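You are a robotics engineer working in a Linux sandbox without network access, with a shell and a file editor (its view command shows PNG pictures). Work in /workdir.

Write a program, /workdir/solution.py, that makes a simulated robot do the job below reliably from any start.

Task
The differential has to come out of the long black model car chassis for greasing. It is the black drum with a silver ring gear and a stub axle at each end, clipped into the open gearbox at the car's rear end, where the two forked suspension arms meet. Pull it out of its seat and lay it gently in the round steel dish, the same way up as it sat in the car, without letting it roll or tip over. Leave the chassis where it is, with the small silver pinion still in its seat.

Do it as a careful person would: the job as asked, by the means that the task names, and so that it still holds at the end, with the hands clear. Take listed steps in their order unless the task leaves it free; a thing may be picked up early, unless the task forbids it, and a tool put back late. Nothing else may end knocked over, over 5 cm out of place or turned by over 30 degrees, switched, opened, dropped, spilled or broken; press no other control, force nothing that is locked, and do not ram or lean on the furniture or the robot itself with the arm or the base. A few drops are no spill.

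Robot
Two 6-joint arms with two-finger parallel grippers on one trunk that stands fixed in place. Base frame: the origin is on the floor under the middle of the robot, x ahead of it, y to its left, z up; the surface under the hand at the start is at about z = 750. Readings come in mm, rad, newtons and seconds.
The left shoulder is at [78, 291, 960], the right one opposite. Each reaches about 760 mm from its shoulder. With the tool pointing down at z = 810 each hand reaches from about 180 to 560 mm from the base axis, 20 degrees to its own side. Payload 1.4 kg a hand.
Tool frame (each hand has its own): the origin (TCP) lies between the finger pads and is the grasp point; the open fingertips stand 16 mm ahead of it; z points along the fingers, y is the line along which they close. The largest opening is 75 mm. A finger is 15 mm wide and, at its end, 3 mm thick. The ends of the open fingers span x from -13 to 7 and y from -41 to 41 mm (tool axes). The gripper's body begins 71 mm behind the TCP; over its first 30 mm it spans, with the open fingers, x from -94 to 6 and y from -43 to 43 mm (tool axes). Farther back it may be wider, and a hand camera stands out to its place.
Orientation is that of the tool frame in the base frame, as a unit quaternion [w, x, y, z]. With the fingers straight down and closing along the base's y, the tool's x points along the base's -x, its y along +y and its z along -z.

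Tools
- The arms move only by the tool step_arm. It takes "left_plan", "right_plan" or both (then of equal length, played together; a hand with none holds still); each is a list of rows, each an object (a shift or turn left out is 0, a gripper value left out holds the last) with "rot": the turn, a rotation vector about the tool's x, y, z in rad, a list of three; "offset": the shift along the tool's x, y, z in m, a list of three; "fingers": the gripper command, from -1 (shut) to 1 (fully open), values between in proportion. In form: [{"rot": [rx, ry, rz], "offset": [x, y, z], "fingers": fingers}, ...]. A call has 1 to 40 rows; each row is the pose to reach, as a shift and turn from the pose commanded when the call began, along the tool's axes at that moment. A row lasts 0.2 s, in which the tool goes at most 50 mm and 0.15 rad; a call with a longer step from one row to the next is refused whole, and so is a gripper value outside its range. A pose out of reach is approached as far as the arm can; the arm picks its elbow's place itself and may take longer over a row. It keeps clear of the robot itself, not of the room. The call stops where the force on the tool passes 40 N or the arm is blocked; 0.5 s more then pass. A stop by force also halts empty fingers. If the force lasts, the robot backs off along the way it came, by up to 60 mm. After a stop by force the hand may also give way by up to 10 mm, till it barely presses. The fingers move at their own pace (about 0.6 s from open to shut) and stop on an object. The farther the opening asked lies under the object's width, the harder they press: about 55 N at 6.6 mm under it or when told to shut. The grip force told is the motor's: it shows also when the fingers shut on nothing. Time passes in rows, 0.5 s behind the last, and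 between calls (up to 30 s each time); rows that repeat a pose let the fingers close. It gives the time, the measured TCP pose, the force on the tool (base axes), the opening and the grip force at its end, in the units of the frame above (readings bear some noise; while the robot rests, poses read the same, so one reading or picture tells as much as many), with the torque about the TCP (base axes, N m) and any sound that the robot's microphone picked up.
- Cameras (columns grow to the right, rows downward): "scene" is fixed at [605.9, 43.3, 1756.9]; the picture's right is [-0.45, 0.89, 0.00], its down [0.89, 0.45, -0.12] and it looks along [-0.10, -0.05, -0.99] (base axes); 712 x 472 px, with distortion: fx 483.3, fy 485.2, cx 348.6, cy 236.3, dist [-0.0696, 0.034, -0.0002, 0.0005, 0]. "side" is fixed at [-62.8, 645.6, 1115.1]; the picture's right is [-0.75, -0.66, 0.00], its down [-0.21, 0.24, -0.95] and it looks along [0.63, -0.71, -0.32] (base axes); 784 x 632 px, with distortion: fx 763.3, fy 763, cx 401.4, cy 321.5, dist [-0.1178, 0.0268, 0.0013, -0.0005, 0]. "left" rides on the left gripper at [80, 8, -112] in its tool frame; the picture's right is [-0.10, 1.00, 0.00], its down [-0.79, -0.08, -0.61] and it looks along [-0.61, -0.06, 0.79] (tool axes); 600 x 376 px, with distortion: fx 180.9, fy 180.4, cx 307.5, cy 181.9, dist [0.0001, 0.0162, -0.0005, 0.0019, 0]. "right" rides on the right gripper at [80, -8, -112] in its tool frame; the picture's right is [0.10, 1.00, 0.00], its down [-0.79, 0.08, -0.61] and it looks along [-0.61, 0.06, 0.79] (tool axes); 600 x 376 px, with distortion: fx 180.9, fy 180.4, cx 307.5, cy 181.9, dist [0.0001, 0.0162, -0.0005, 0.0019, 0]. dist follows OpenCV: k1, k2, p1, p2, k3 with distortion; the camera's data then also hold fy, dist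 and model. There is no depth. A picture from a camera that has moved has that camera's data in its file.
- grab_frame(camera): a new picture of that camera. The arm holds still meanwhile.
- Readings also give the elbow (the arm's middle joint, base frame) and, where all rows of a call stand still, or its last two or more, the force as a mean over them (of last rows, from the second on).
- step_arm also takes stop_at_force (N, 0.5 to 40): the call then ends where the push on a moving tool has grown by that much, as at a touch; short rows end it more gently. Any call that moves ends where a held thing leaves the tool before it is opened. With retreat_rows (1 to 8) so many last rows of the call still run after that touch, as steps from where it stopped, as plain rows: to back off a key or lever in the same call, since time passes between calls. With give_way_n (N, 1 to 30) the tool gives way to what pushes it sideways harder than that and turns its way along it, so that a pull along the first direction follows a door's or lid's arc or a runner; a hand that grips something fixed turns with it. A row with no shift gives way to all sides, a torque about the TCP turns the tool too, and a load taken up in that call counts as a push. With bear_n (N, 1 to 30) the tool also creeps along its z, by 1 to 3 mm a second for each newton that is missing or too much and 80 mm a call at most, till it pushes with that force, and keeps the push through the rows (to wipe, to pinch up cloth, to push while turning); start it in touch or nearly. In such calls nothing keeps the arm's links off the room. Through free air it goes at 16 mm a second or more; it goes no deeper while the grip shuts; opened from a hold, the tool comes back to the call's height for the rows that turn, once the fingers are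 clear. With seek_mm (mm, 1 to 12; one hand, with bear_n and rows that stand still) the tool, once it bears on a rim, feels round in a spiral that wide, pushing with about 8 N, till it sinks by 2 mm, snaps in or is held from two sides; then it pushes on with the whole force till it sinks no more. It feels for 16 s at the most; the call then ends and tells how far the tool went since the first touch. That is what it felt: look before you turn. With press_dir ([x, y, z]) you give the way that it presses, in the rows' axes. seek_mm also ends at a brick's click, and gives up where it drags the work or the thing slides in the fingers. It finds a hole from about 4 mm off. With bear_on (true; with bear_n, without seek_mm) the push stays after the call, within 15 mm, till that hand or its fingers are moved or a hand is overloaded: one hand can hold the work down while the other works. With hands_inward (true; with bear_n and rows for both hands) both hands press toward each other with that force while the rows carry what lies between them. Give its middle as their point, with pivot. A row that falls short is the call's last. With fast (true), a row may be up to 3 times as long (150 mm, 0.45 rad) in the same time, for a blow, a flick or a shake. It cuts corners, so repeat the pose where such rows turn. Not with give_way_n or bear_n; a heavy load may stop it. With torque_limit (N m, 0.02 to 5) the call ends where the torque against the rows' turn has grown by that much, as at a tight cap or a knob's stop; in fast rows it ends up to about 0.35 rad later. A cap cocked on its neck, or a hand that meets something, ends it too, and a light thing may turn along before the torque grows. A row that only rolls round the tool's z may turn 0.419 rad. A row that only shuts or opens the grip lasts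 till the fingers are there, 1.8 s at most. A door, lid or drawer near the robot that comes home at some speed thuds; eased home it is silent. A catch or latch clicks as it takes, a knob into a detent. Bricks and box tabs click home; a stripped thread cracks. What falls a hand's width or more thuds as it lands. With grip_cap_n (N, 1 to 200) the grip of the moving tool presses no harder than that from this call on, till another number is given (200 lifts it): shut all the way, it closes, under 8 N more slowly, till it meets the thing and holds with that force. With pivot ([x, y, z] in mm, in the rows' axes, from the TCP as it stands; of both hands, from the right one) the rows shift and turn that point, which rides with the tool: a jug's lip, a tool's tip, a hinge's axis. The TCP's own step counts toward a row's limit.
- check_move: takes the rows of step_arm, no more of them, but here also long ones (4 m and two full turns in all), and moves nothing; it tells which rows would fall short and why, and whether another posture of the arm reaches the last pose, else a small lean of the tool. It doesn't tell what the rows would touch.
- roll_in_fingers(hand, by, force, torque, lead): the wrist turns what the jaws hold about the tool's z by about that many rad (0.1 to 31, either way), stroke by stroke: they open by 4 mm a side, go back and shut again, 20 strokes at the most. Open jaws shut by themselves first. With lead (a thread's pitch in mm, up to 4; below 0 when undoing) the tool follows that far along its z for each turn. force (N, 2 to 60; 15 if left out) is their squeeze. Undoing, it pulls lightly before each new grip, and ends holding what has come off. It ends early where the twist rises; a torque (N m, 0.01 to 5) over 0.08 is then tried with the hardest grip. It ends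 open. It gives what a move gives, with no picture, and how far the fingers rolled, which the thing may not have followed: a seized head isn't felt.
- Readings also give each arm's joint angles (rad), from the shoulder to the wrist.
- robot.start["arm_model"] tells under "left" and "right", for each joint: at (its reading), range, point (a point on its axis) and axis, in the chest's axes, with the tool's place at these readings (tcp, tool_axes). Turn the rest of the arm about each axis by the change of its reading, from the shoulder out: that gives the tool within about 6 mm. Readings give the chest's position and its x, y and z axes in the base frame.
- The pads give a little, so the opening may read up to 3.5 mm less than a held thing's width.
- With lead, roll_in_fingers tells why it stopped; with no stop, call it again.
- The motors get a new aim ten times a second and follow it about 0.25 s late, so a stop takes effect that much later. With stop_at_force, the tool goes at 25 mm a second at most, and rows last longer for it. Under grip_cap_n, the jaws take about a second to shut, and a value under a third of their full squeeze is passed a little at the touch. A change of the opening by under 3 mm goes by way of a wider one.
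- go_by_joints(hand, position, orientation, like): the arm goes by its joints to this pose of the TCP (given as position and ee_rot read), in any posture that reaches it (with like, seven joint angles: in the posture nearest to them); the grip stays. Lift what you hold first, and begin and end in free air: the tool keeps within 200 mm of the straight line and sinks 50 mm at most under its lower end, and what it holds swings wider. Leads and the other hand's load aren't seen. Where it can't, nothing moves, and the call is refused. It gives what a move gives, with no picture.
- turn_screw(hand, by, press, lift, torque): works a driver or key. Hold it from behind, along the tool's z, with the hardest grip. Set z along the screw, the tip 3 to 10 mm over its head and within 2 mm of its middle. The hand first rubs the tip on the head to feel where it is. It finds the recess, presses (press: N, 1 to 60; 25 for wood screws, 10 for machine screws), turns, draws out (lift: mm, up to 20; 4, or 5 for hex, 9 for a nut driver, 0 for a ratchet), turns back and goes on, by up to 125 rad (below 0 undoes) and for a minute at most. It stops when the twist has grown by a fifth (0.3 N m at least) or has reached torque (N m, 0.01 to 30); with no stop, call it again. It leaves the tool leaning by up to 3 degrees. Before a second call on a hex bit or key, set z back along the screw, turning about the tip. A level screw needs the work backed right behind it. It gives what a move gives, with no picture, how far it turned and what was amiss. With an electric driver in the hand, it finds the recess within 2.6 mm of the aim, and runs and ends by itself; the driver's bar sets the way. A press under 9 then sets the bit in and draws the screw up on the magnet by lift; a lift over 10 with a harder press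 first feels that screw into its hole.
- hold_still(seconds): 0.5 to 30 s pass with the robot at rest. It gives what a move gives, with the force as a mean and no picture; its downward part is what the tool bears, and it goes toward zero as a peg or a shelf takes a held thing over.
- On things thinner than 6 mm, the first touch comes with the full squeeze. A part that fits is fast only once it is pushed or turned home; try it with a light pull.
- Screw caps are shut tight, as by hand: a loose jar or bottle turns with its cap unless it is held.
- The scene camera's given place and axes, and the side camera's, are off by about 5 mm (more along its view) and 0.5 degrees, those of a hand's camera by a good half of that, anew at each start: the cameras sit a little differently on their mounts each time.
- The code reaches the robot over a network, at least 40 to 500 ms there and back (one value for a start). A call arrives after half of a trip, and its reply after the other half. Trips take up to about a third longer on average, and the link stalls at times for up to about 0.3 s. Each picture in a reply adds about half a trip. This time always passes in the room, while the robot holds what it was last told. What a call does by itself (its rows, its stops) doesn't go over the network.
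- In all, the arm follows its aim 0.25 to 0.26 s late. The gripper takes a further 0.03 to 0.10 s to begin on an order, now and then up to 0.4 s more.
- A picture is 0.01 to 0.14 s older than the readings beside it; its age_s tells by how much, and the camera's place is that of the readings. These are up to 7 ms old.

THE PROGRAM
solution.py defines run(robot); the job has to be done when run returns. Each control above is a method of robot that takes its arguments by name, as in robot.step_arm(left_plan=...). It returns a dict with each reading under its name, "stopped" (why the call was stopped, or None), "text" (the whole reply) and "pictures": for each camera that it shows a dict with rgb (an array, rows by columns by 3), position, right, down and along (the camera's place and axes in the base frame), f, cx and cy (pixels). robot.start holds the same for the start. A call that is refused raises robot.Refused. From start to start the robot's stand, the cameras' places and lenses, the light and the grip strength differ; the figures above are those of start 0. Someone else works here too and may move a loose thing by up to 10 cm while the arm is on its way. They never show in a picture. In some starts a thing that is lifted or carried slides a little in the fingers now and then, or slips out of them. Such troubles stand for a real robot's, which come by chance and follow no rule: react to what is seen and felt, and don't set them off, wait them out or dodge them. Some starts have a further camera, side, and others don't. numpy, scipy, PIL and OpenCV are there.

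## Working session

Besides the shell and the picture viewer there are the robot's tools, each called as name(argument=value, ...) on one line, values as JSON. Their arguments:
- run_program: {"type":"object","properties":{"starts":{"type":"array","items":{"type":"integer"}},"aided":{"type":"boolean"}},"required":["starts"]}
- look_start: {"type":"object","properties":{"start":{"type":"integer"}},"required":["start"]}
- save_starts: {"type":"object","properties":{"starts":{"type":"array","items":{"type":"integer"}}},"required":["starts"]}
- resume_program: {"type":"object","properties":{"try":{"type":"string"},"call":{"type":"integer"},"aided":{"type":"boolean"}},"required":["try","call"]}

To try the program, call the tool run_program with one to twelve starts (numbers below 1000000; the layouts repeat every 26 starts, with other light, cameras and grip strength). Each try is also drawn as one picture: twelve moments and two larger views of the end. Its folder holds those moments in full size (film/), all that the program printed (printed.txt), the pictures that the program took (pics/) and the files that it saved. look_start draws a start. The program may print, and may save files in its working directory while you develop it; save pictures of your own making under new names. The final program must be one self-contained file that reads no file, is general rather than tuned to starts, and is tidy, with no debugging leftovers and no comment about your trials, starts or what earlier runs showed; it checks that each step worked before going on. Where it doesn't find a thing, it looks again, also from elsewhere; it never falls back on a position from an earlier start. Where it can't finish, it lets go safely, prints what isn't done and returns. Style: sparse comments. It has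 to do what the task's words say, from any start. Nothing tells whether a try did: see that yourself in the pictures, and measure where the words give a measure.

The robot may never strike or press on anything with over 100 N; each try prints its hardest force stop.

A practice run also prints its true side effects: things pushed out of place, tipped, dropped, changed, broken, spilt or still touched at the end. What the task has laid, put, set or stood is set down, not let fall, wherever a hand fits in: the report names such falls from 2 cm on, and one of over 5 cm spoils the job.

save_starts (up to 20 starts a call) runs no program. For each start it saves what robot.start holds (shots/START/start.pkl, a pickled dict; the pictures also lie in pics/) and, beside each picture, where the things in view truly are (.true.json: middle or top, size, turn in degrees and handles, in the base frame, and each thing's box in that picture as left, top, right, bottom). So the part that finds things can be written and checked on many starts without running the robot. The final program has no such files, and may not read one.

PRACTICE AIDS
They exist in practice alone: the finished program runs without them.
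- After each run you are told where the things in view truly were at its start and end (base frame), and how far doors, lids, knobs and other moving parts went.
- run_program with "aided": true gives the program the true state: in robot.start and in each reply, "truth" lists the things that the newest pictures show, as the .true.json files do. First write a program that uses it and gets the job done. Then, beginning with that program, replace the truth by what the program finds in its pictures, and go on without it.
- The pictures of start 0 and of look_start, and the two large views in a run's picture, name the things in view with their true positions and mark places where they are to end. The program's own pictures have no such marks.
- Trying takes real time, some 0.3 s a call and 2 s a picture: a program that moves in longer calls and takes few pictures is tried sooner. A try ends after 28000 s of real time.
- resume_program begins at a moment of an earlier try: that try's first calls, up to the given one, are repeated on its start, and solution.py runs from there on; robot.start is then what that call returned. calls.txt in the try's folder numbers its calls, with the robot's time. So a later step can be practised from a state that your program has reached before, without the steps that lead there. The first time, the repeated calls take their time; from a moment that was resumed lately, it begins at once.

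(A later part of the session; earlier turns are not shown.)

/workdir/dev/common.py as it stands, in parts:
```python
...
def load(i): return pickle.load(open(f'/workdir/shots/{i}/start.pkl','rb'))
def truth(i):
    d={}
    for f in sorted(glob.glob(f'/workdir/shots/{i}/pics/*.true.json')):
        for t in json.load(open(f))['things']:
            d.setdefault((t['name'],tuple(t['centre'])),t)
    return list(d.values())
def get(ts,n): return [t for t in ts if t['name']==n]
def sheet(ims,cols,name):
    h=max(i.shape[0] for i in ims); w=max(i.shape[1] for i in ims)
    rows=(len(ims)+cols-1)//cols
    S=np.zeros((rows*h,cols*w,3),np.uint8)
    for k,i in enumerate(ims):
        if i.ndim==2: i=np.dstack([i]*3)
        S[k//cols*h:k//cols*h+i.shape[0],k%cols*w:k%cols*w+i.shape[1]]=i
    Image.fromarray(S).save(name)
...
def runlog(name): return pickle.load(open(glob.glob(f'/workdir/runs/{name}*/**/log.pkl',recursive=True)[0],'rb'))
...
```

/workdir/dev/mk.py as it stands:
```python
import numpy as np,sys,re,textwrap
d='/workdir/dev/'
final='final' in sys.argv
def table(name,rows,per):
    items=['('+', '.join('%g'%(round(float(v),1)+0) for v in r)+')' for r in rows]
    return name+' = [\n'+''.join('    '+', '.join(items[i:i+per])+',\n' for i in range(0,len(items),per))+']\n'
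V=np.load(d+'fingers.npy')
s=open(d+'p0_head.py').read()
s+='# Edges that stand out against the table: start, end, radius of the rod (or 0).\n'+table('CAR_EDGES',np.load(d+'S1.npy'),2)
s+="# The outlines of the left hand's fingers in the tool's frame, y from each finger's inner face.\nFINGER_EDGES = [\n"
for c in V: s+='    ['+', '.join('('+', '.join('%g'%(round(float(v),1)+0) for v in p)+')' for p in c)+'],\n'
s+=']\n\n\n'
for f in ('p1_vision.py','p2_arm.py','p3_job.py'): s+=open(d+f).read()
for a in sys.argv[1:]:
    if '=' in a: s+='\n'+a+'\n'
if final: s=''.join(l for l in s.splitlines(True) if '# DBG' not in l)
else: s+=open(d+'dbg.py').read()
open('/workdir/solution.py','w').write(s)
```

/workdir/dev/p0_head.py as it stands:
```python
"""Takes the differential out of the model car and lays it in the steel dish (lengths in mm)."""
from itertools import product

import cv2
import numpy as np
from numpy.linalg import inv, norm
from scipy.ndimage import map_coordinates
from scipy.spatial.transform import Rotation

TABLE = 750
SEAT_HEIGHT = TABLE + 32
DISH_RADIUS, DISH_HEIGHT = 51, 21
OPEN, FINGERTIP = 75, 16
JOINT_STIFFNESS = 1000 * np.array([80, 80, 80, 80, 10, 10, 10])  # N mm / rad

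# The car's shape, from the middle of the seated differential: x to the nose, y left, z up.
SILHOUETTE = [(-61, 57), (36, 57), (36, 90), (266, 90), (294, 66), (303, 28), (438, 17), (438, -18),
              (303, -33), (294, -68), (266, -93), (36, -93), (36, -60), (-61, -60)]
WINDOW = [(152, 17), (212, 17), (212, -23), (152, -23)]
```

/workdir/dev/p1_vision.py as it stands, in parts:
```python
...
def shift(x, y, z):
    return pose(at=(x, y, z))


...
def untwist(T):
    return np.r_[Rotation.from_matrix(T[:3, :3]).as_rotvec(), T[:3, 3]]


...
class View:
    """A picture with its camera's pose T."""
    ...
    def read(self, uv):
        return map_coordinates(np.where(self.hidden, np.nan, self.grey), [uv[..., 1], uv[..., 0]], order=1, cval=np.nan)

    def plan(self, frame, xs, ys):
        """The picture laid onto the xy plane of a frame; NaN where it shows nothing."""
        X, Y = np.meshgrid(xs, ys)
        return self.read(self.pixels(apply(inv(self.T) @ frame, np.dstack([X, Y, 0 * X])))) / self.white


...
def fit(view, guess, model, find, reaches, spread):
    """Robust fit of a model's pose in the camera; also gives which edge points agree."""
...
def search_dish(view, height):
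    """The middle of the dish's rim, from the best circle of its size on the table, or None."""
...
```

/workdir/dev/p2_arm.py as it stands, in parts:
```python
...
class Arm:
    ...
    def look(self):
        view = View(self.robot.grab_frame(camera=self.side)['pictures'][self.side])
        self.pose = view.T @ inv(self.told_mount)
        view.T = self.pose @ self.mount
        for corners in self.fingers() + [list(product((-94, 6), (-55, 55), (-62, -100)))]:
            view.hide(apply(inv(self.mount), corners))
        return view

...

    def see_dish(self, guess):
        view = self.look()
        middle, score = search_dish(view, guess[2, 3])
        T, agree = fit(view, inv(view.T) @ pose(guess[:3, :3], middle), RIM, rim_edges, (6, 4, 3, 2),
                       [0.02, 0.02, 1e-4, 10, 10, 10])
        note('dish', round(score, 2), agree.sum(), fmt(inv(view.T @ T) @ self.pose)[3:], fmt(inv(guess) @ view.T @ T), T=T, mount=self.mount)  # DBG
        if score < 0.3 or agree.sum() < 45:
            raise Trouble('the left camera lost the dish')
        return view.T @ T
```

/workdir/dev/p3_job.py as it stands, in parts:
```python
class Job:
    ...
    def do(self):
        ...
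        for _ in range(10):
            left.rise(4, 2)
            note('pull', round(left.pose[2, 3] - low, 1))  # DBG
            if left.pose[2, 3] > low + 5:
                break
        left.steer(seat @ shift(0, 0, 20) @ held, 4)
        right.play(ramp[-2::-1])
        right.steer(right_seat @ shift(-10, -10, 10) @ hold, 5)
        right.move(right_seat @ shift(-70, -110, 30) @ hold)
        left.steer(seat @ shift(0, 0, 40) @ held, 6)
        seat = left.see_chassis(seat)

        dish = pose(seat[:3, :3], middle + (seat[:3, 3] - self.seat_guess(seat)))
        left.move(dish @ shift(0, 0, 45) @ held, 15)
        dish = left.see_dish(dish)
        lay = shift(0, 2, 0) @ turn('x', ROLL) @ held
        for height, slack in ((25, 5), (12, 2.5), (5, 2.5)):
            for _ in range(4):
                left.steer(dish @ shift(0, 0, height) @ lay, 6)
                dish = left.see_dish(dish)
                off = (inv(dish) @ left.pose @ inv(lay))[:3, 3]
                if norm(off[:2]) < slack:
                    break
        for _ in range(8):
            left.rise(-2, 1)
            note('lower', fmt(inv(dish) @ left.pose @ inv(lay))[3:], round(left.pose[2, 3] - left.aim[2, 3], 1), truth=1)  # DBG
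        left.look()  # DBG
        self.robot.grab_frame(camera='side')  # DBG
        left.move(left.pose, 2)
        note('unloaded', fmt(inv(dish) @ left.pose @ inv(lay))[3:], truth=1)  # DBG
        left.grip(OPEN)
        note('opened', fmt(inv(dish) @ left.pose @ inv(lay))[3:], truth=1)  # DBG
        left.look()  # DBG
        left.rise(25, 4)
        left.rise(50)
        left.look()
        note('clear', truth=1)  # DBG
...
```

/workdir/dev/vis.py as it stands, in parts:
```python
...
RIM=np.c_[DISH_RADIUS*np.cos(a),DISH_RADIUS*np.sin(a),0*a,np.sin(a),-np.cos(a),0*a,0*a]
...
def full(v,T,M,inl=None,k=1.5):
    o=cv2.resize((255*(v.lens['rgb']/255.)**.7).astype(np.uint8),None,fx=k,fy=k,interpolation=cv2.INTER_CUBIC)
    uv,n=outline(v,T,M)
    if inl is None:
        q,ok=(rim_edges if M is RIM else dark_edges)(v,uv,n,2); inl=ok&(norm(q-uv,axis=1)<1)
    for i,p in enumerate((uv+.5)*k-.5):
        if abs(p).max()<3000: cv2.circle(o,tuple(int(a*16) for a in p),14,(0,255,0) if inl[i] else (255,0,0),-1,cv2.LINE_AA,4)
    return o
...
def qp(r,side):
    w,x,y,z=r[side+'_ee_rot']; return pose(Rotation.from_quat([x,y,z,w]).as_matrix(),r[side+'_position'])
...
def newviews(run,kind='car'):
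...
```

```bash
cd /workdir; cat runs/009_start2/printed.txt; echo; cat runs/009_start1/printed.txt; ls runs/009_start2 runs/009_start2/pics; cat dev/t.py
```

```text
5.9 cal left 0.99 [0.1, 0.1, 0.2, -1.0, -1.0, -1.0] 
8.2 cal right 0.99 [-0.1, -0.1, -0.2, -0.9, 3.1, -1.2] 
10.9 found 0.89 [0.0, 0.0, 0.0, 460.0, 32.0, 782.0] [356 178 771] 
14.5 car right 55 239 [-49.2, -29.4, 79.4] [2.3, -2.5, -0.1, -6.0, 2.2, 23.8] 
20.2 car left 7 264 [2.8, 26.6, 78.3] [-3.5, -5.4, 0.8, 0.6, -34.0, 13.3] 
22.4 car left 238 238 [3.3, 3.2, 45.6] [-0.5, 0.3, -0.0, -5.6, -0.4, 2.6] 
23.9 car left 214 214 [-0.8, 0.9, 30.6] [-0.1, 0.1, 0.0, -2.0, 0.8, 1.5] 
25.6 car left 208 208 [-2.7, 0.8, 26.5] [0.1, 0.0, 0.0, -0.4, -0.3, -0.1] 
27.4 car left 208 208 [-0.7, -1.8, 23.4] [-0.1, 0.2, 0.1, -0.9, 0.8, -0.0] 
29.1 car left 204 204 [-1.5, -2.4, 21.4] [-0.0, -0.1, -0.0, -0.1, 0.5, -0.5] 
30.7 car left 197 197 [-4.0, -0.9, 18.9] [0.1, 0.0, 0.2, 0.4, 1.3, -0.0] 
32.6 car left 191 191 [-4.1, -1.1, 11.5] [-0.1, -0.1, -0.1, -0.2, 1.0, -0.5] 
34.9 car left 200 200 [-4.3, 1.3, 11.2] [0.1, 0.1, 0.4, -0.2, -1.8, -0.3] 
34.9 GRIP 61.2 [0.3, 0.6, -0.3, -1.6, 1.3, 0.5] 
37.1 car right 121 121 [-59.4, -25.4, 28.7] [-0.3, 0.1, 0.1, -4.6, -2.5, 1.1] 
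39.1 car right 114 118 [-44.8, -8.4, 19.2] [0.3, 0.1, 0.0, -2.0, 0.1, -0.9] 
43.8 PRESS [-0.0, 0.7, -0.1, -2.6, -0.9, -9.3] 
46.4 pull 1.0 
47.9 !! ['heard: pop'] None
47.9 pull 1.2 
49.5 pull 3.5 
51.0 pull 4.9 
52.5 pull 8.8 
61.1 car left 137 222 [-12.8, 7.7, 45.4] [0.1, -0.2, -0.1, 3.9, -2.6, 2.3] 
65.5 dish 0.72 80 [16.2, -7.6, 59.0] [0.6, -0.8, -0.0, -21.8, 9.5, -5.1] 
68.1 dish 0.45 5 [32.1, 10.6, 32.4] [-0.1, 0.1, 0.0, -33.9, -11.5, 8.1] 
Not done: the left camera lost the dish

5.7 cal left 0.97 [-0.0, 0.1, 0.2, 1.5, 0.2, 2.3] 
7.8 cal right 0.98 [0.1, -0.1, -0.2, 0.3, 1.0, -0.8] 
10.2 found 0.84 [0.0, 0.0, 0.0, 412.0, 20.0, 782.0] [270 184 771] 
13.2 car right 286 286 [-52.8, -29.3, 104.4] [-0.8, 1.1, -0.3, -4.5, -1.2, 0.4] 
18.1 car left 269 269 [3.7, -0.8, 84.7] [-2.3, 2.1, 0.9, -9.9, -2.6, 3.7] 
19.5 car left 266 266 [-2.3, -4.3, 58.5] [-0.2, 0.2, 0.2, 0.8, 2.3, 1.1] 
20.8 car left 212 212 [-3.5, -2.3, 32.8] [-0.1, 0.1, 0.1, 0.9, 1.5, 0.2] 
22.1 car left 207 207 [-3.3, -0.3, 26.1] [0.2, -0.1, 0.0, 0.1, 0.2, 0.3] 
23.6 car left 201 201 [-2.6, -0.2, 19.0] [-0.0, 0.0, -0.0, 0.3, 0.1, -0.1] 
25.1 car left 187 187 [-3.7, 1.1, 8.8] [0.1, -0.0, -0.1, -0.3, 0.0, -0.0] 
27.4 car left 196 196 [-2.9, 1.1, 8.2] [0.0, 0.0, -0.0, -0.2, -0.3, -0.1] 
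27.4 GRIP 61.3 [0.3, 0.3, 0.4, -0.1, 1.2, -2.5] 
29.3 car right 142 142 [-62.3, -32.5, 30.5] [-0.3, 0.1, -0.0, -0.9, 1.4, 0.2] 
31.1 car right 121 123 [-48.9, -8.0, 20.2] [0.3, -0.3, -0.0, 0.7, 0.1, 0.7] 
35.3 PRESS [-0.5, 0.5, -0.1, -2.0, 0.9, -8.7] 
37.6 !! ['heard: pop'] None
37.6 pull 0.8 
39.0 pull 1.1 
40.4 pull 3.2 
42.2 pull 8.6 
48.5 !! ['right hand out of reach, approached as far as the arm can: row 4 (row 4: joint 3 at its end (1 is at the shoulder); short by 3.0 mm and 0.0 rad)'] None
Not done: the right arm stopped: out of reach
runs/009_start2:
calls.txt
film
film.png
log.pkl
pics
printed.txt
solution.py

runs/009_start2/pics:
000_left.json
000_left.png
000_right.json
000_right.png
000_scene.json
000_scene.png
000_side.json
000_side.png
004_left.json
004_left.png
006_left.json
006_left.png
007_right.json
007_right.png
010_right.json
010_right.png
011_scene.json
011_scene.png
013_right.json
013_right.png
017_left.json
017_left.png
020_left.json
020_left.png
022_left.json
022_left.png
024_left.json
024_left.png
026_left.json
026_left.png
029_left.json
029_left.png
031_left.json
031_left.png
033_left.json
033_left.png
036_left.json
036_left.png
038_right.json
038_right.png
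041_right.json
041_right.png
058_left.json
058_left.png
061_left.json
061_left.png
063_left.json
063_left.png
from vis import *
A=newviews('008_start1'); B=newviews('008_start2'); O=oldviews()
n,cam,v,T=B[1]; T0=inv(v.T)@shift(460,32,782); 
t=time.time(); T=snap(v,T0,CAR); print(time.time()-t); T,inl=fit(v,T,CAR,dark_edges,(7,5,3,2),[.1]*3+[30]*3); print(inl.sum(),untwist(inv(T0)@T)*([57.3]*3+[1]*3)); B[1]=(n,cam,v,T)
rng=np.random.default_rng(0)
for n,cam,v,T in [A[0],A[1],A[2],A[8],B[0],B[1],O[0],O[13],O[14],O[15],O[16],O[19]]:
    T,inl=fit(v,T,CAR,dark_edges,(3,2),[.02]*3+[5]*3); res=[]
    for i in range(6):
        G=twist(np.r_[rng.normal(0,.03,3),0,0,0])@T@twist(np.r_[rng.normal(0,.03,3),rng.normal(0,9,3)])
        F,k=fit(v,snap(v,G,CAR),CAR,dark_edges,(7,5,3,2),[.1]*3+[30]*3); res.append('%d/%.1f'%(k.sum(),norm(F[:3,3]-T[:3,3])))
    print(n,cam,inv(T)[:3,3],inl.sum(),*res)
ims=[]
for n,cam,v,T in (A[0],B[1],A[8],O[17]):
    o=full(v,T,CAR); h=cv2.resize(v.hidden.astype(np.uint8),o.shape[1::-1])>0; o[h]=o[h]//2+[0,0,90]; ims.append(o)
sheet(ims,2,'a.png')
```

```bash
cd /workdir/dev; cat > t.py <<'E'
from vis import *
vs=newviews('009_start2','dish')
ims=[]
for r,cam,v,T in vs:
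    ims.append(full(v,T,RIM,k=1.6))
    ims.append(cv2.resize((v.hidden*255).astype(np.uint8),None,fx=1.6,fy=1.6))
sheet(ims,2,'a.png')
print(len(vs))
E
python3 t.py
```

```text
2
```

View /workdir/dev/a.png

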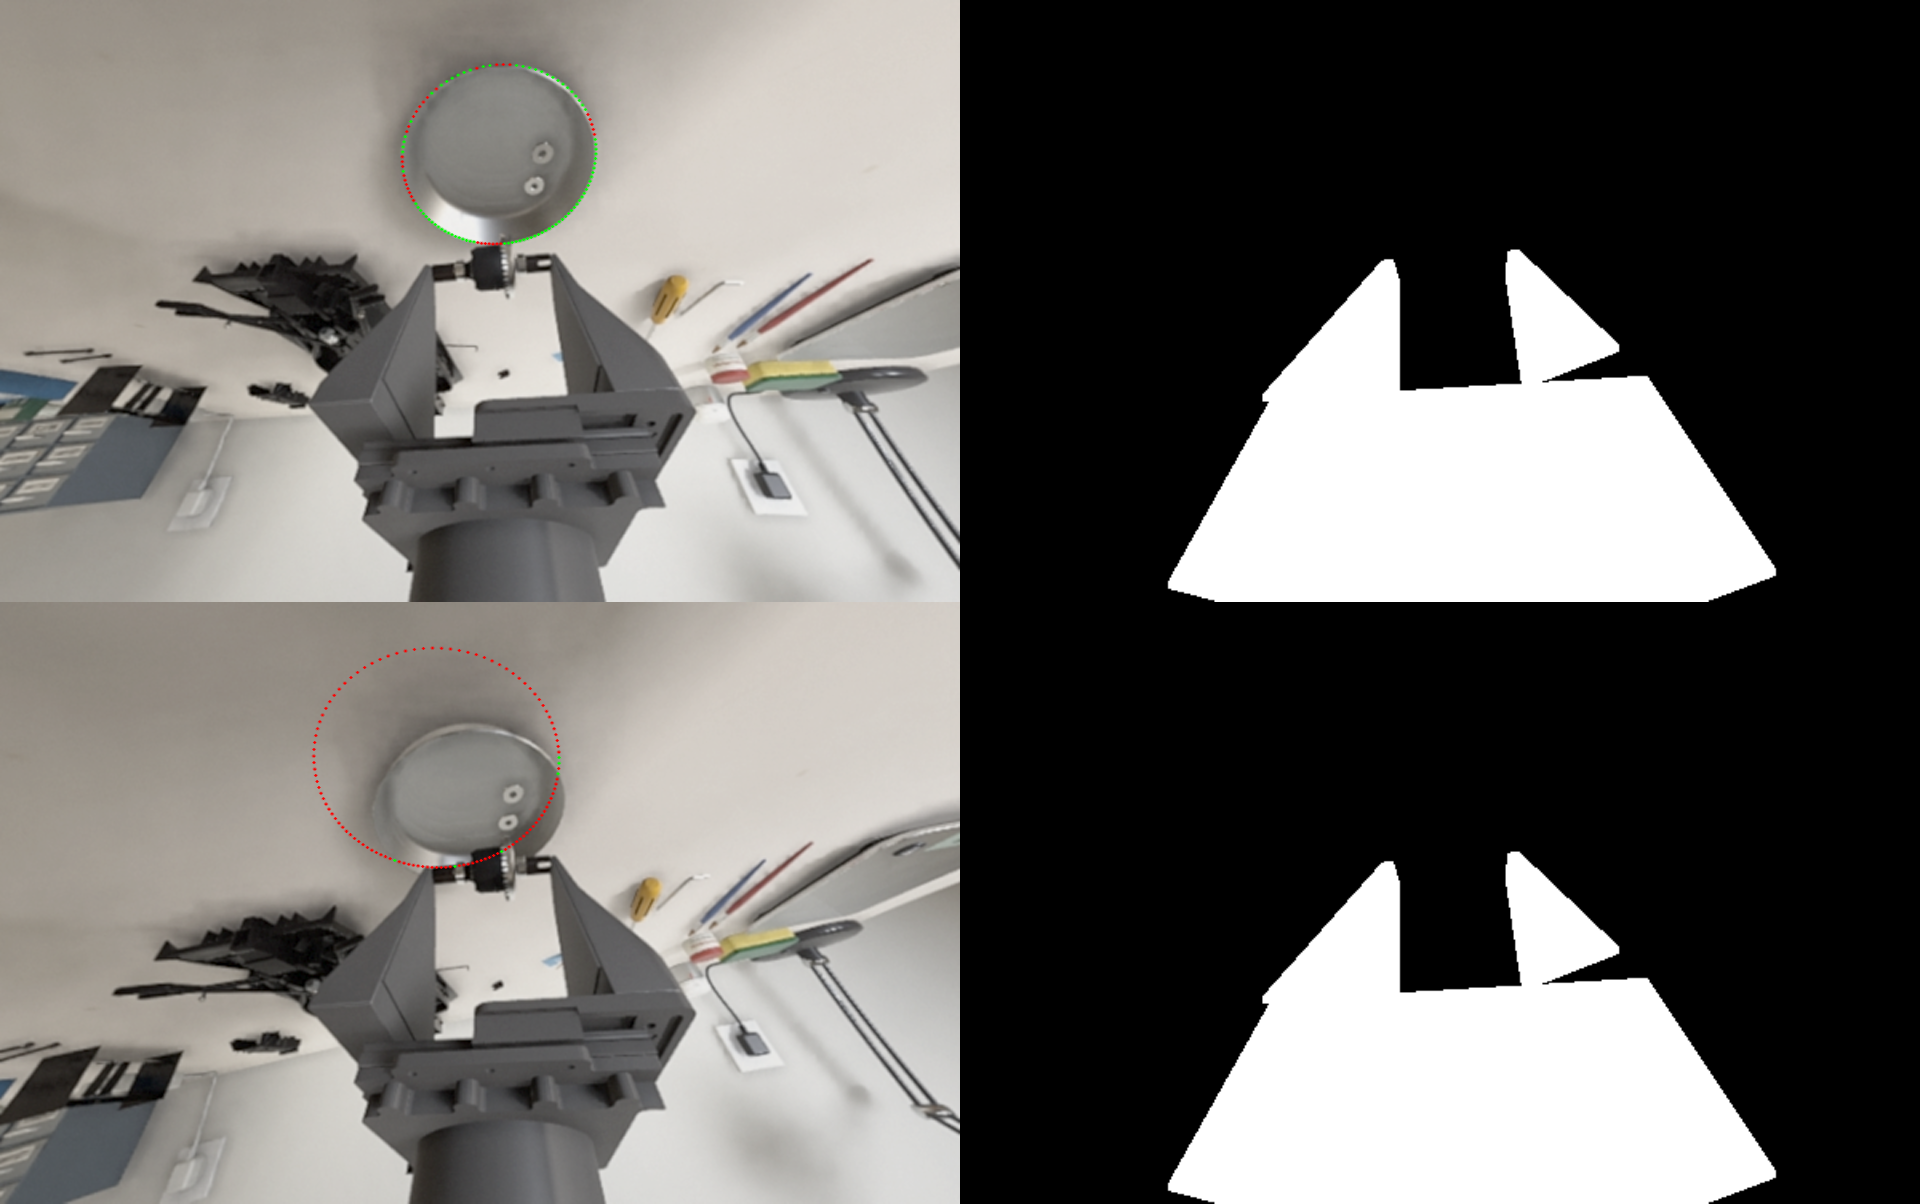

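```bash
cd /workdir/dev; cat > t.py <<'E'
from vis import *
L=runlog('009_start2')
for e in L[-12:]:
    if e['kind']=='note': print(e['a']); continue
    r=e['reply']
    print(e['kind'], r.get('clock'), r.get('left_position'), [(t['name'],t['centre'],t.get('tilt'),t.get('yaw')) for t in r.get('truth',[]) if t['name'] in('differential','steel parts dish')])
vs=newviews('009_start2','dish')
(_,_,v0,T0),(_,_,v1,T1)=vs
ns=[e for e in L if e['kind']=='note' and e['a'][0]=='dish']
# camera poses
told=inv(qp(L[0]['reply'],'left'))@View(L[0]['reply']['pictures']['left']).T
for v,n in zip((v0,v1),ns): v.T=v.T@inv(told)@n['mount']
D=v0.T@T0; print(D)
G=inv(v1.T)@D
ims=[full(v1,G,RIM,k=1.6)]
T,a=fit(v1,G,RIM,rim_edges,(8,6,4,3,2),[.02,.02,1e-4,10,10,10]); print(a.sum(),untwist(inv(G)@T))
ims.append(full(v1,T,RIM,a,k=1.6))
for v in (v0,v1):
    p=v.plan(D,np.arange(-100,100,.35),np.arange(-100,100,.35)); ims.append((np.clip(np.nan_to_num(p),0,1.3)*196).astype(np.uint8))
sheet(ims,2,'a.png')
E
python3 t.py
```

```text
step_arm 56.0 [445.5, 1.3, 831.3] [('steel parts dish', [330.0, 200.0, 760.0], 0, -90.0), ('differential', [456.0, 20.0, 804.0], 5, -90.0)]
step_arm 57.9 [445.5, 1.3, 831.3] [('steel parts dish', [330.0, 200.0, 760.0], 0, -90.0), ('differential', [456.0, 20.0, 804.0], 5, -90.0)]
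step_arm 59.6 [445.4, 1.3, 831.3] [('steel parts dish', [330.0, 200.0, 760.0], 0, -90.0), ('differential', [456.0, 20.0, 804.0], 5, -90.0)]
step_arm 61.1 [437.4, 7.4, 843.0] [('steel parts dish', [330.0, 200.0, 760.0], 0, -90.0), ('differential', [448.0, 27.0, 816.0], 6, -90.0)]
grab_frame None None [('steel parts dish', [330.0, 200.0, 760.0], 0, -90.0), ('differential', [448.0, 27.0, 816.0], 6, -90.0)]
('car', 'left', np.int64(137), np.int64(222), [-12.8, 7.7, 45.4], [0.1, -0.2, -0.1, 3.9, -2.6, 2.3])
step_arm 65.5 [344.8, 182.6, 841.9] [('steel parts dish', [330.0, 200.0, 760.0], 0, -90.0), ('differential', [351.0, 193.0, 816.0], 6, -89.0)]
grab_frame None None [('steel parts dish', [330.0, 200.0, 760.0], 0, -90.0), ('differential', [351.0, 193.0, 816.0], 6, -89.0)]
('dish', 0.72, np.int64(80), [16.2, -7.6, 59.0], [0.6, -0.8, -0.0, -21.8, 9.5, -5.1])
step_arm 68.1 [328.8, 188.1, 821.0] [('steel parts dish', [330.0, 200.0, 760.0], 0, -90.0), ('differential', [338.0, 204.0, 797.0], 9, -90.0)]
grab_frame None None [('steel parts dish', [330.0, 200.0, 760.0], 0, -90.0), ('differential', [338.0, 204.0, 797.0], 9, -90.0)]
('dish', 0.45, np.int64(5), [32.1, 10.6, 32.4], [-0.1, 0.1, 0.0, -33.9, -11.5, 8.1])
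[[  1.   -0.   -0.1 334.6]
 [  0.    1.    0.1 186.7]
 [  0.1  -0.1   1.  781. ]
 [  0.    0.    0.    1. ]]
57 [ 0.   0.   0.  -4.5 -3.3 -0.8]
```

View /workdir/dev/a.png

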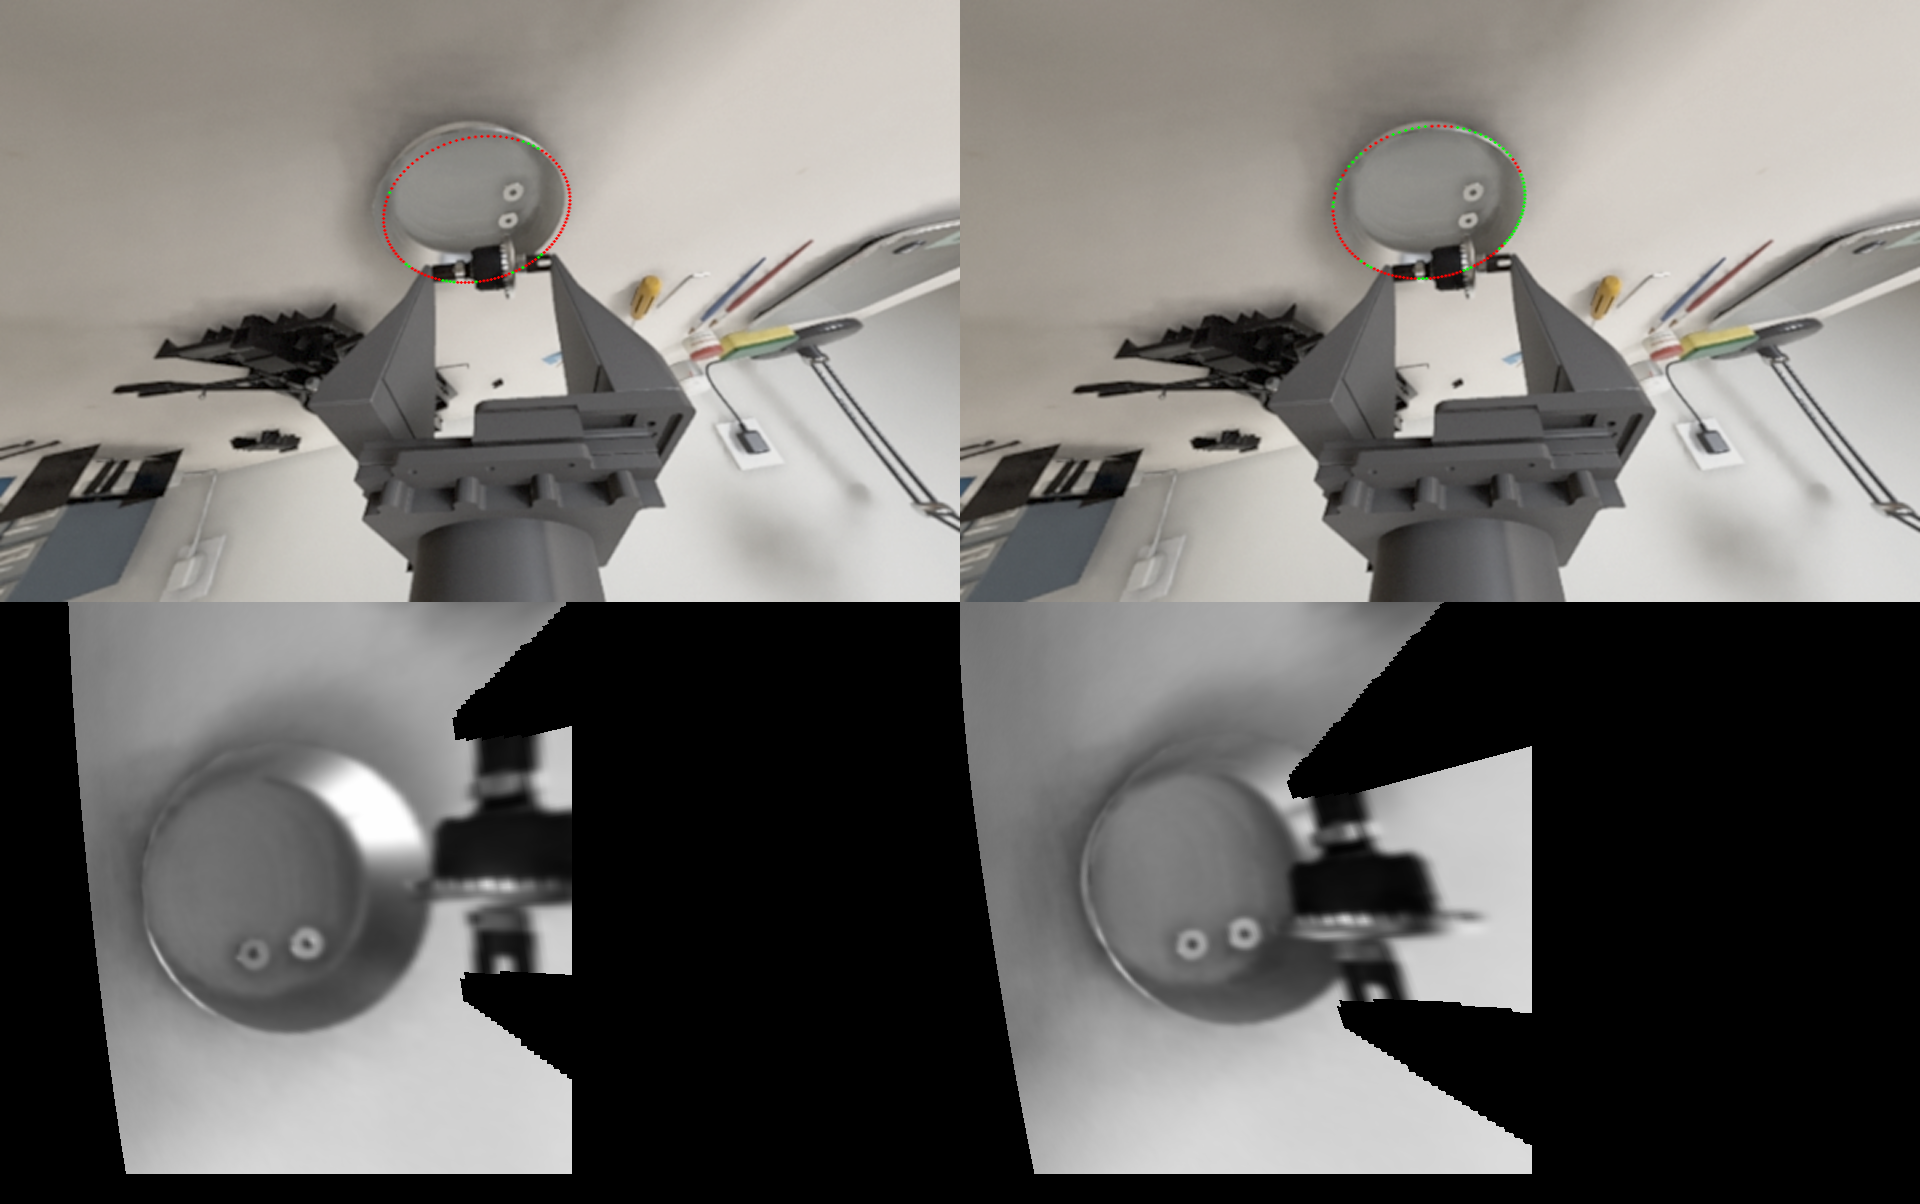

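```bash
cd /workdir/dev; python3 - <<'E'
s=open('p2_arm.py').read()
s=s.replace("""    def see_dish(self, guess):
        view = self.look()
        middle, score = search_dish(view, guess[2, 3])
""","""    def see_dish(self, guess, near=True):
        view = self.look()
        middle, score = (guess[:3, 3], 1) if near else search_dish(view, guess[2, 3])
""").replace("rim_edges, (6, 4, 3, 2),","rim_edges, (8, 6, 4, 3, 2),").replace("agree.sum() < 45","agree.sum() < 25")
open('p2_arm.py','w').write(s)
s=open('p3_job.py').read()
s=s.replace("shift(-70, -110, 30)","shift(-35, -90, 35)").replace("""        dish = left.see_dish(dish)
        lay""","""        dish = left.see_dish(dish, False)
        lay""").replace("        self.robot.grab_frame(camera='side')  # DBG\n","        if 'side' in self.robot.start['pictures']: self.robot.grab_frame(camera='side')  # DBG\n")
open('p3_job.py','w').write(s)
E
python3 mk.py ROLL=12; python3 -c "
from common import *
for i in range(13): print(i, list(load(i)['pictures']))
print([t for t in truth(0) if t['name'] in ('differential','crown gear','steel parts dish')])"
```

```text
0 ['scene', 'right', 'left', 'side']
1 ['scene', 'right', 'left', 'side']
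2 ['scene', 'right', 'left', 'side']
3 ['scene', 'right', 'left', 'side']
4 ['scene', 'right', 'left', 'side']
5 ['scene', 'right', 'left', 'side']
6 ['scene', 'right', 'left', 'side']
7 ['scene', 'right', 'left', 'side']
8 ['scene', 'right', 'left', 'side']
9 ['scene', 'right', 'left', 'side']
10 ['scene', 'right', 'left', 'side']
11 ['scene', 'right', 'left', 'side']
12 ['scene', 'right', 'left', 'side']
[{'name': 'steel parts dish', 'centre': [330.0, 250.0, 760.0], 'size': [104.0, 101.0, 21.0], 'yaw': -90.0, 'tilt': 0, 'foot_top_z': [750.0, 771.0], 'box': [326, 97, 384, 154]}, {'name': 'differential', 'centre': [456.0, 72.0, 782.0], 'size': [36.0, 12.0, 12.0], 'yaw': -90.0, 'tilt': 0, 'foot_top_z': [776.0, 788.0]}, {'name': 'crown gear', 'centre': [456.0, 75.0, 782.0], 'handles': [[456.0, 72.0, 794.0]], 'moves': 'turns', 'axis': [0.0, -1.0, 0.0], 'pivot': [456.0, 72.0, 782.0], 'now': -0.0, 'shut_open': [0.0, 360.0], 'box': [263, 184, 283, 199]}]
```

run_program(starts=[0,1], aided=true)

```text
start 0: the program ran to its end; ended at 111 s after 73 calls; force stops 0; side effects: none; picture: runs/010_start0/film.png
truly, at the start (base frame, mm): model car chassis middle [642.0, 70.0, 766.0], turned -90.0 degrees; steel parts dish middle [330.0, 250.0, 760.0], turned -90.0 degrees; right suspension arm middle [452.0, 22.0, 779.0], turned to -0.0 degrees (shut 0.0, open 22.0); steel washer middle [327.0, 276.0, 755.0], turned -50.0 degrees; steel washer middle [348.0, 272.0, 755.0], turned -90.0 degrees; differential middle [456.0, 72.0, 782.0], turned -90.0 degrees; crown gear middle [456.0, 75.0, 782.0], turned to -0.0 degrees (shut 0.0, open 360.0); left suspension arm middle [453.0, 117.0, 777.0], turned to -0.0 degrees (shut 0.0, open 22.0);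 pinion shaft middle [481.0, 71.0, 782.0], turned to -0.0 degrees (shut 0.0, open 360.0); pinion in its bearings middle [482.0, 71.0, 782.0], turned -90.0 degrees; drive shaft middle [528.0, -290.0, 753.0], turned -94.0 degrees; drive shaft middle [550.0, -290.0, 753.0], turned -84.0 degrees; hub carrier middle [468.0, -364.0, 766.0], turned -70.0 degrees; 2 mm black hex key middle [600.0, 175.0, 751.0], turned -102.0 degrees; small screwdriver middle [535.0, 414.0, 758.0], turned 7.0 degrees; hub carrier middle [467.0, -411.0, 766.0], turned -120.0 degrees
truly, at the end (base frame, mm): model car chassis middle [641.0, 70.0, 766.0], turned -90.0 degrees; steel parts dish middle [331.0, 250.0, 760.0], turned -90.0 degrees; crown gear middle [336.0, 253.0, 769.0], turned to 3.0 degrees (shut 0.0, open 360.0); differential middle [336.0, 250.0, 768.0], turned -90.0 degrees; steel washer middle [328.0, 276.0, 755.0], turned -50.0 degrees; steel washer middle [349.0, 272.0, 755.0], turned -90.0 degrees; right suspension arm middle [451.0, 21.0, 779.0], turned to -0.0 degrees (shut 0.0, open 22.0); pinion shaft middle [480.0, 70.0, 782.0], turned to 8.9 degrees (shut 0.0, open 360.0); pinion in its bearings middle [481.0, 70.0, 782.0], turned -90.0 degrees; left suspension arm middle [451.0, 116.0, 777.0], turned to -0.0 degrees (shut 0.0, open 22.0); small screwdriver middle [535.0, 414.0, 758.0], turned 7.0 degrees; 3 mm silver hex key middle [512.0, 459.0, 751.0], turned -10.0 degrees; 2 mm black hex key middle [600.0, 175.0, 751.0], turned -102.0 degrees; drive shaft middle [528.0, -290.0, 753.0], turned -94.0 degrees; white cap middle [610.0, 361.0, 758.0], turned 39.0 degrees; drive shaft middle [550.0, -290.0, 753.0], turned -84.0 degrees
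truly, parts that move: right suspension arm turns from 0 (shut) to 22 (open) degrees: -0 at the start, -0 to -0 on the way, -0 at the end; crown gear turns from 0 (shut) to 360 (open) degrees: -0 at the start, -2.3 to 3 on the way, 3 at the end; left suspension arm turns from 0 (shut) to 22 (open) degrees: -0 at the start, -0 to -0 on the way, -0 at the end; pinion shaft turns from 0 (shut) to 360 (open) degrees: -0 at the start, -0.3 to 8.9 on the way, 8.9 at the end
-9.8, 57.0] [0.5, -0.2, 0.0, -10.3, 12.0, -5.7] 
74.4 dish 1 71 [1.3, 2.5, 39.2] [0.4, -0.1, -0.0, -1.8, -2.4, -0.3] 
77.0 dish 1 90 [-3.0, 2.5, 19.5] [0.2, 1.1, -0.0, -0.4, -0.9, 0.9] 
79.0 dish 1 86 [-5.7, 2.9, 12.2] [-0.3, 0.1, -0.0, -0.7, -0.1, -0.2] 
80.8 dish 1 93 [-1.9, 0.5, 15.2] [0.1, -0.0, 0.0, 0.9, 1.3, -0.1] 
83.2 lower [0.8, -1.3, 5.7] 0.4 [('steel', [330.0, 250.0, 760.0], -90.0, 0, None), ('diffe', [332.0, 252.0, 774.0], -90.0, 13, None), ('crown', [332.0, 255.0, 774.0], None, None, 3.0)]
84.7 lower [1.1, -1.4, 3.2] -0.1 [('steel', [330.0, 250.0, 760.0], -90.0, 0, None), ('diffe', [333.0, 252.0, 771.0], -90.0, 13, None), ('crown', [333.0, 255.0, 772.0], None, None, 3.0)]
86.4 lower [1.9, -1.7, 2.2] 0.9 [('steel', [330.0, 250.0, 760.0], -90.0, 0, None), ('diffe', [334.0, 252.0, 770.0], -90.0, 13, None), ('crown', [334.0, 255.0, 771.0], None, None, 3.0)]
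88.1 lower [1.8, -2.1, 0.9] 1.6 [('steel', [330.0, 250.0, 760.0], -90.0, 0, None), ('diffe', [334.0, 252.0, 769.0], -90.0, 13, None), ('crown', [334.0, 255.0, 770.0], None, None, 3.0)]
89.9 lower [1.9, -2.3, 0.5] 3.2 [('steel', [330.0, 250.0, 760.0], -90.0, 0, None), ('diffe', [334.0, 252.0, 769.0], -90.0, 13, None), ('crown', [334.0, 254.0, 769.0], None, None, 3.0)]
91.8 lower [2.3, -1.6, 0.2] 4.9 [('steel', [330.0, 250.0, 760.0], -90.0, 0, None), ('diffe', [334.0, 252.0, 769.0], -90.0, 13, None), ('crown', [334.0, 255.0, 769.0], None, None, 3.0)]
93.3 lower [2.8, -1.2, 0.1] 6.8 [('steel', [330.0, 250.0, 760.0], -90.0, 0, None), ('diffe', [335.0, 252.0, 769.0], -90.0, 13, None), ('crown', [335.0, 255.0, 769.0], None, None, 3.0)]
95.1 lower [3.0, -1.4, -0.1] 8.6 [('steel', [330.0, 250.0, 760.0], -90.0, 0, None), ('diffe', [335.0, 252.0, 769.0], -90.0, 13, None), ('crown', [335.0, 255.0, 769.0], None, None, 3.0)]
98.4 unloaded [4.2, -1.7, 0.8] [('steel', [331.0, 250.0, 760.0], -90.0, 0, None), ('diffe', [336.0, 252.0, 769.0], -90.0, 13, None), ('crown', [336.0, 255.0, 769.0], None, None, 3.0)]
100.5 opened [3.8, -1.5, 0.7] [('steel', [331.0, 250.0, 760.0], -90.0, 0, None), ('crown', [336.0, 253.0, 769.0], None, None, 3.0), ('diffe', [336.0, 250.0, 768.0], -90.0, 17, None)]
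105.6 clear [('steel', [331.0, 250.0, 760.0], -90.0, 0, None), ('crown', [336.0, 253.0, 769.0], None, None, 3.0), ('diffe', [336.0, 250.0, 768.0], -90.0, 17, None)]
110.1 end [('steel', [331.0, 250.0, 760.0], -90.0, 0, None), ('crown', [336.0, 253.0, 769.0], None, None, 3.0), ('diffe', [336.0, 250.0, 768.0], -90.0, 17, None)]

start 1: the program ran to its end; ended at 62 s after 58 calls; force stops 0; side effects: crown gear is still touched; picture: runs/010_start1/film.png
truly, at the start (base frame, mm): model car chassis middle [592.0, 20.0, 766.0], turned -90.0 degrees; steel parts dish middle [280.0, 200.0, 760.0], turned -90.0 degrees; steel washer middle [298.0, 222.0, 755.0], turned -90.0 degrees; steel washer middle [277.0, 226.0, 755.0], turned -50.0 degrees; right suspension arm middle [402.0, -29.0, 779.0], turned to -0.0 degrees (shut 0.0, open 22.0); left suspension arm middle [403.0, 67.0, 777.0], turned to -0.0 degrees (shut 0.0, open 22.0); differential middle [406.0, 22.0, 782.0], turned -90.0 degrees; crown gear middle [406.0, 25.0, 782.0], turned to -0.0 degrees (shut 0.0, open 360.0); pinion shaft middle [431.0, 21.0, 782.0], turned to -0.0 degrees (shut 0.0, open 360.0); pinion in its bearings middle [432.0, 21.0, 782.0], turned -90.0 degrees; small screwdriver middle [486.0, 364.0, 758.0], turned 7.0 degrees; 2 mm black hex key middle [550.0, 125.0, 751.0], turned -102.0 degrees; 3 mm silver hex key middle [462.0, 409.0, 751.0], turned -10.0 degrees; white cap middle [560.0, 311.0, 758.0], turned 39.0 degrees; thread lock tube middle [579.0, 288.0, 756.0], turned 39.0 degrees; drive shaft middle [478.0, -340.0, 753.0], turned -94.0 degrees
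truly, at the end (base frame, mm): model car chassis middle [592.0, 20.0, 766.0], turned -90.0 degrees; steel parts dish middle [280.0, 200.0, 760.0], turned -90.0 degrees; differential middle [279.0, 204.0, 778.0], turned -90.0 degrees; crown gear middle [279.0, 206.0, 779.0], turned to 4.1 degrees (shut 0.0, open 360.0); steel washer middle [277.0, 226.0, 755.0], turned -50.0 degrees; steel washer middle [298.0, 222.0, 755.0], turned -90.0 degrees; right suspension arm middle [401.0, -28.0, 779.0], turned to -0.0 degrees (shut 0.0, open 22.0); pinion shaft middle [431.0, 21.0, 782.0], turned to 9.8 degrees (shut 0.0, open 360.0); pinion in its bearings middle [432.0, 21.0, 782.0], turned -90.0 degrees; left suspension arm middle [402.0, 67.0, 777.0], turned to -0.0 degrees (shut 0.0, open 22.0); small screwdriver middle [486.0, 364.0, 758.0], turned 7.0 degrees; 3 mm silver hex key middle [462.0, 409.0, 751.0], turned -10.0 degrees; 2 mm black hex key middle [550.0, 125.0, 751.0], turned -102.0 degrees; white cap middle [560.0, 311.0, 758.0], turned 39.0 degrees; drive shaft middle [478.0, -340.0, 753.0], turned -94.0 degrees; thread lock tube middle [579.0, 288.0, 756.0], turned 39.0 degrees
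truly, parts that move: right suspension arm turns from 0 (shut) to 22 (open) degrees: -0 at the start, -0 to -0 on the way, -0 at the end; left suspension arm turns from 0 (shut) to 22 (open) degrees: -0 at the start, -0 to -0 on the way, -0 at the end; crown gear turns from 0 (shut) to 360 (open) degrees: -0 at the start, -0.3 to 4.1 on the way, 4.1 at the end; pinion shaft turns from 0 (shut) to 360 (open) degrees: -0 at the start, -0 to 9.8 on the way, 9.8 at the end; parts scale tare button slides from 0 (shut) to 2 (open) mm: -0 at the start, -0 to -0 on the way, -0 at the end
5.7 cal left 0.97 [-0.0, 0.1, 0.2, 1.5, 0.2, 2.3] 
7.8 cal right 0.98 [0.1, -0.1, -0.2, 0.3, 1.0, -0.8] 
10.2 found 0.84 [0.0, 0.0, 0.0, 412.0, 20.0, 782.0] [270 184 771] 
13.2 car right 283 283 [-52.8, -30.0, 104.8] [-0.8, 1.0, -0.3, -4.4, -1.0, 0.5] 
18.2 car left 270 270 [4.4, -1.1, 84.5] [-2.3, 2.1, 0.9, -9.9, -2.6, 4.0] 
19.5 car left 262 262 [-1.9, -3.6, 58.5] [-0.2, 0.1, 0.1, 0.2, 1.5, 0.8] 
20.8 car left 212 212 [-4.4, -2.7, 33.6] [0.0, 0.1, 0.2, 1.6, 2.2, 0.2] 
21.9 car left 210 210 [-4.1, 0.6, 32.9] [0.1, 0.0, 0.1, 0.1, 0.1, 0.2] 
23.2 car left 212 212 [-1.7, 0.0, 28.1] [-0.0, -0.0, -0.1, 0.2, -0.1, 0.1] 
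24.8 car left 202 202 [-1.7, 0.3, 18.3] [0.0, -0.0, -0.1, -0.6, -0.4, -0.2] 
26.0 car left 186 186 [-2.8, 2.2, 8.4] [0.1, -0.0, -0.1, -0.8, -0.5, 0.3] 
27.1 car left 182 182 [-4.4, 2.0, 8.3] [0.0, -0.0, 0.0, 0.4, -0.1, -0.1] 
28.2 car left 192 192 [-2.6, 0.2, 10.2] [-0.0, -0.0, -0.0, -0.2, -0.1, 0.1] 
30.6 car left 203 203 [-2.7, 1.2, 10.2] [-0.0, 0.1, 0.1, 0.1, -0.9, -0.1] 
30.6 GRIP 61.1 [0.3, -0.2, -0.0, 0.2, 1.2, -0.5] 
32.5 car right 149 149 [-64.2, -31.1, 31.3] [-0.3, 0.1, 0.0, -0.4, 0.6, -0.1] 
34.2 car right 133 133 [-47.9, -8.6, 19.2] [0.4, -0.3, 0.0, 0.5, -0.2, 0.6] 
38.4 !! ['heard: pop'] None
38.4 PRESS [-0.5, 0.4, -0.3, -1.5, 0.3, -8.8] 
39.4 !! ['heard: snap'] None
40.6 !! ['heard: pop'] None
40.6 pull 0.4 
42.0 pull 0.8 
43.4 pull 3.9 
44.5 pull 6.1 
52.6 car left 246 246 [-1.7, -1.8, 50.0] [-0.1, -0.1, 0.1, 0.1, 0.7, 0.3] 
56.6 dish 0.5 71 [-8.4, -10.2, 56.7] [-0.0, -0.5, 0.0, 4.9, 11.7, -3.9] 
58.6 dish 1 49 [-2.0, 4.6, 38.4] [0.7, -1.2, -0.0, -1.0, -0.3, -1.6] 
60.1 dish 1 71 [-0.9, -4.1, 24.9] [-0.5, 1.2, -0.0, 1.0, 0.9, -0.2] 
61.4 dish 1 70 [-4.7, 0.5, 20.8] [-0.2, -0.1, -0.0, 1.4, 1.3, -0.4] 
62.3 !! ["left hand out of reach, approached as far as the arm can: row 1 (row 1: the arm would meet the robot's body; short by 6.0 mm and 0.017 rad)"] None
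Not done: the left arm stopped: out of reach
```

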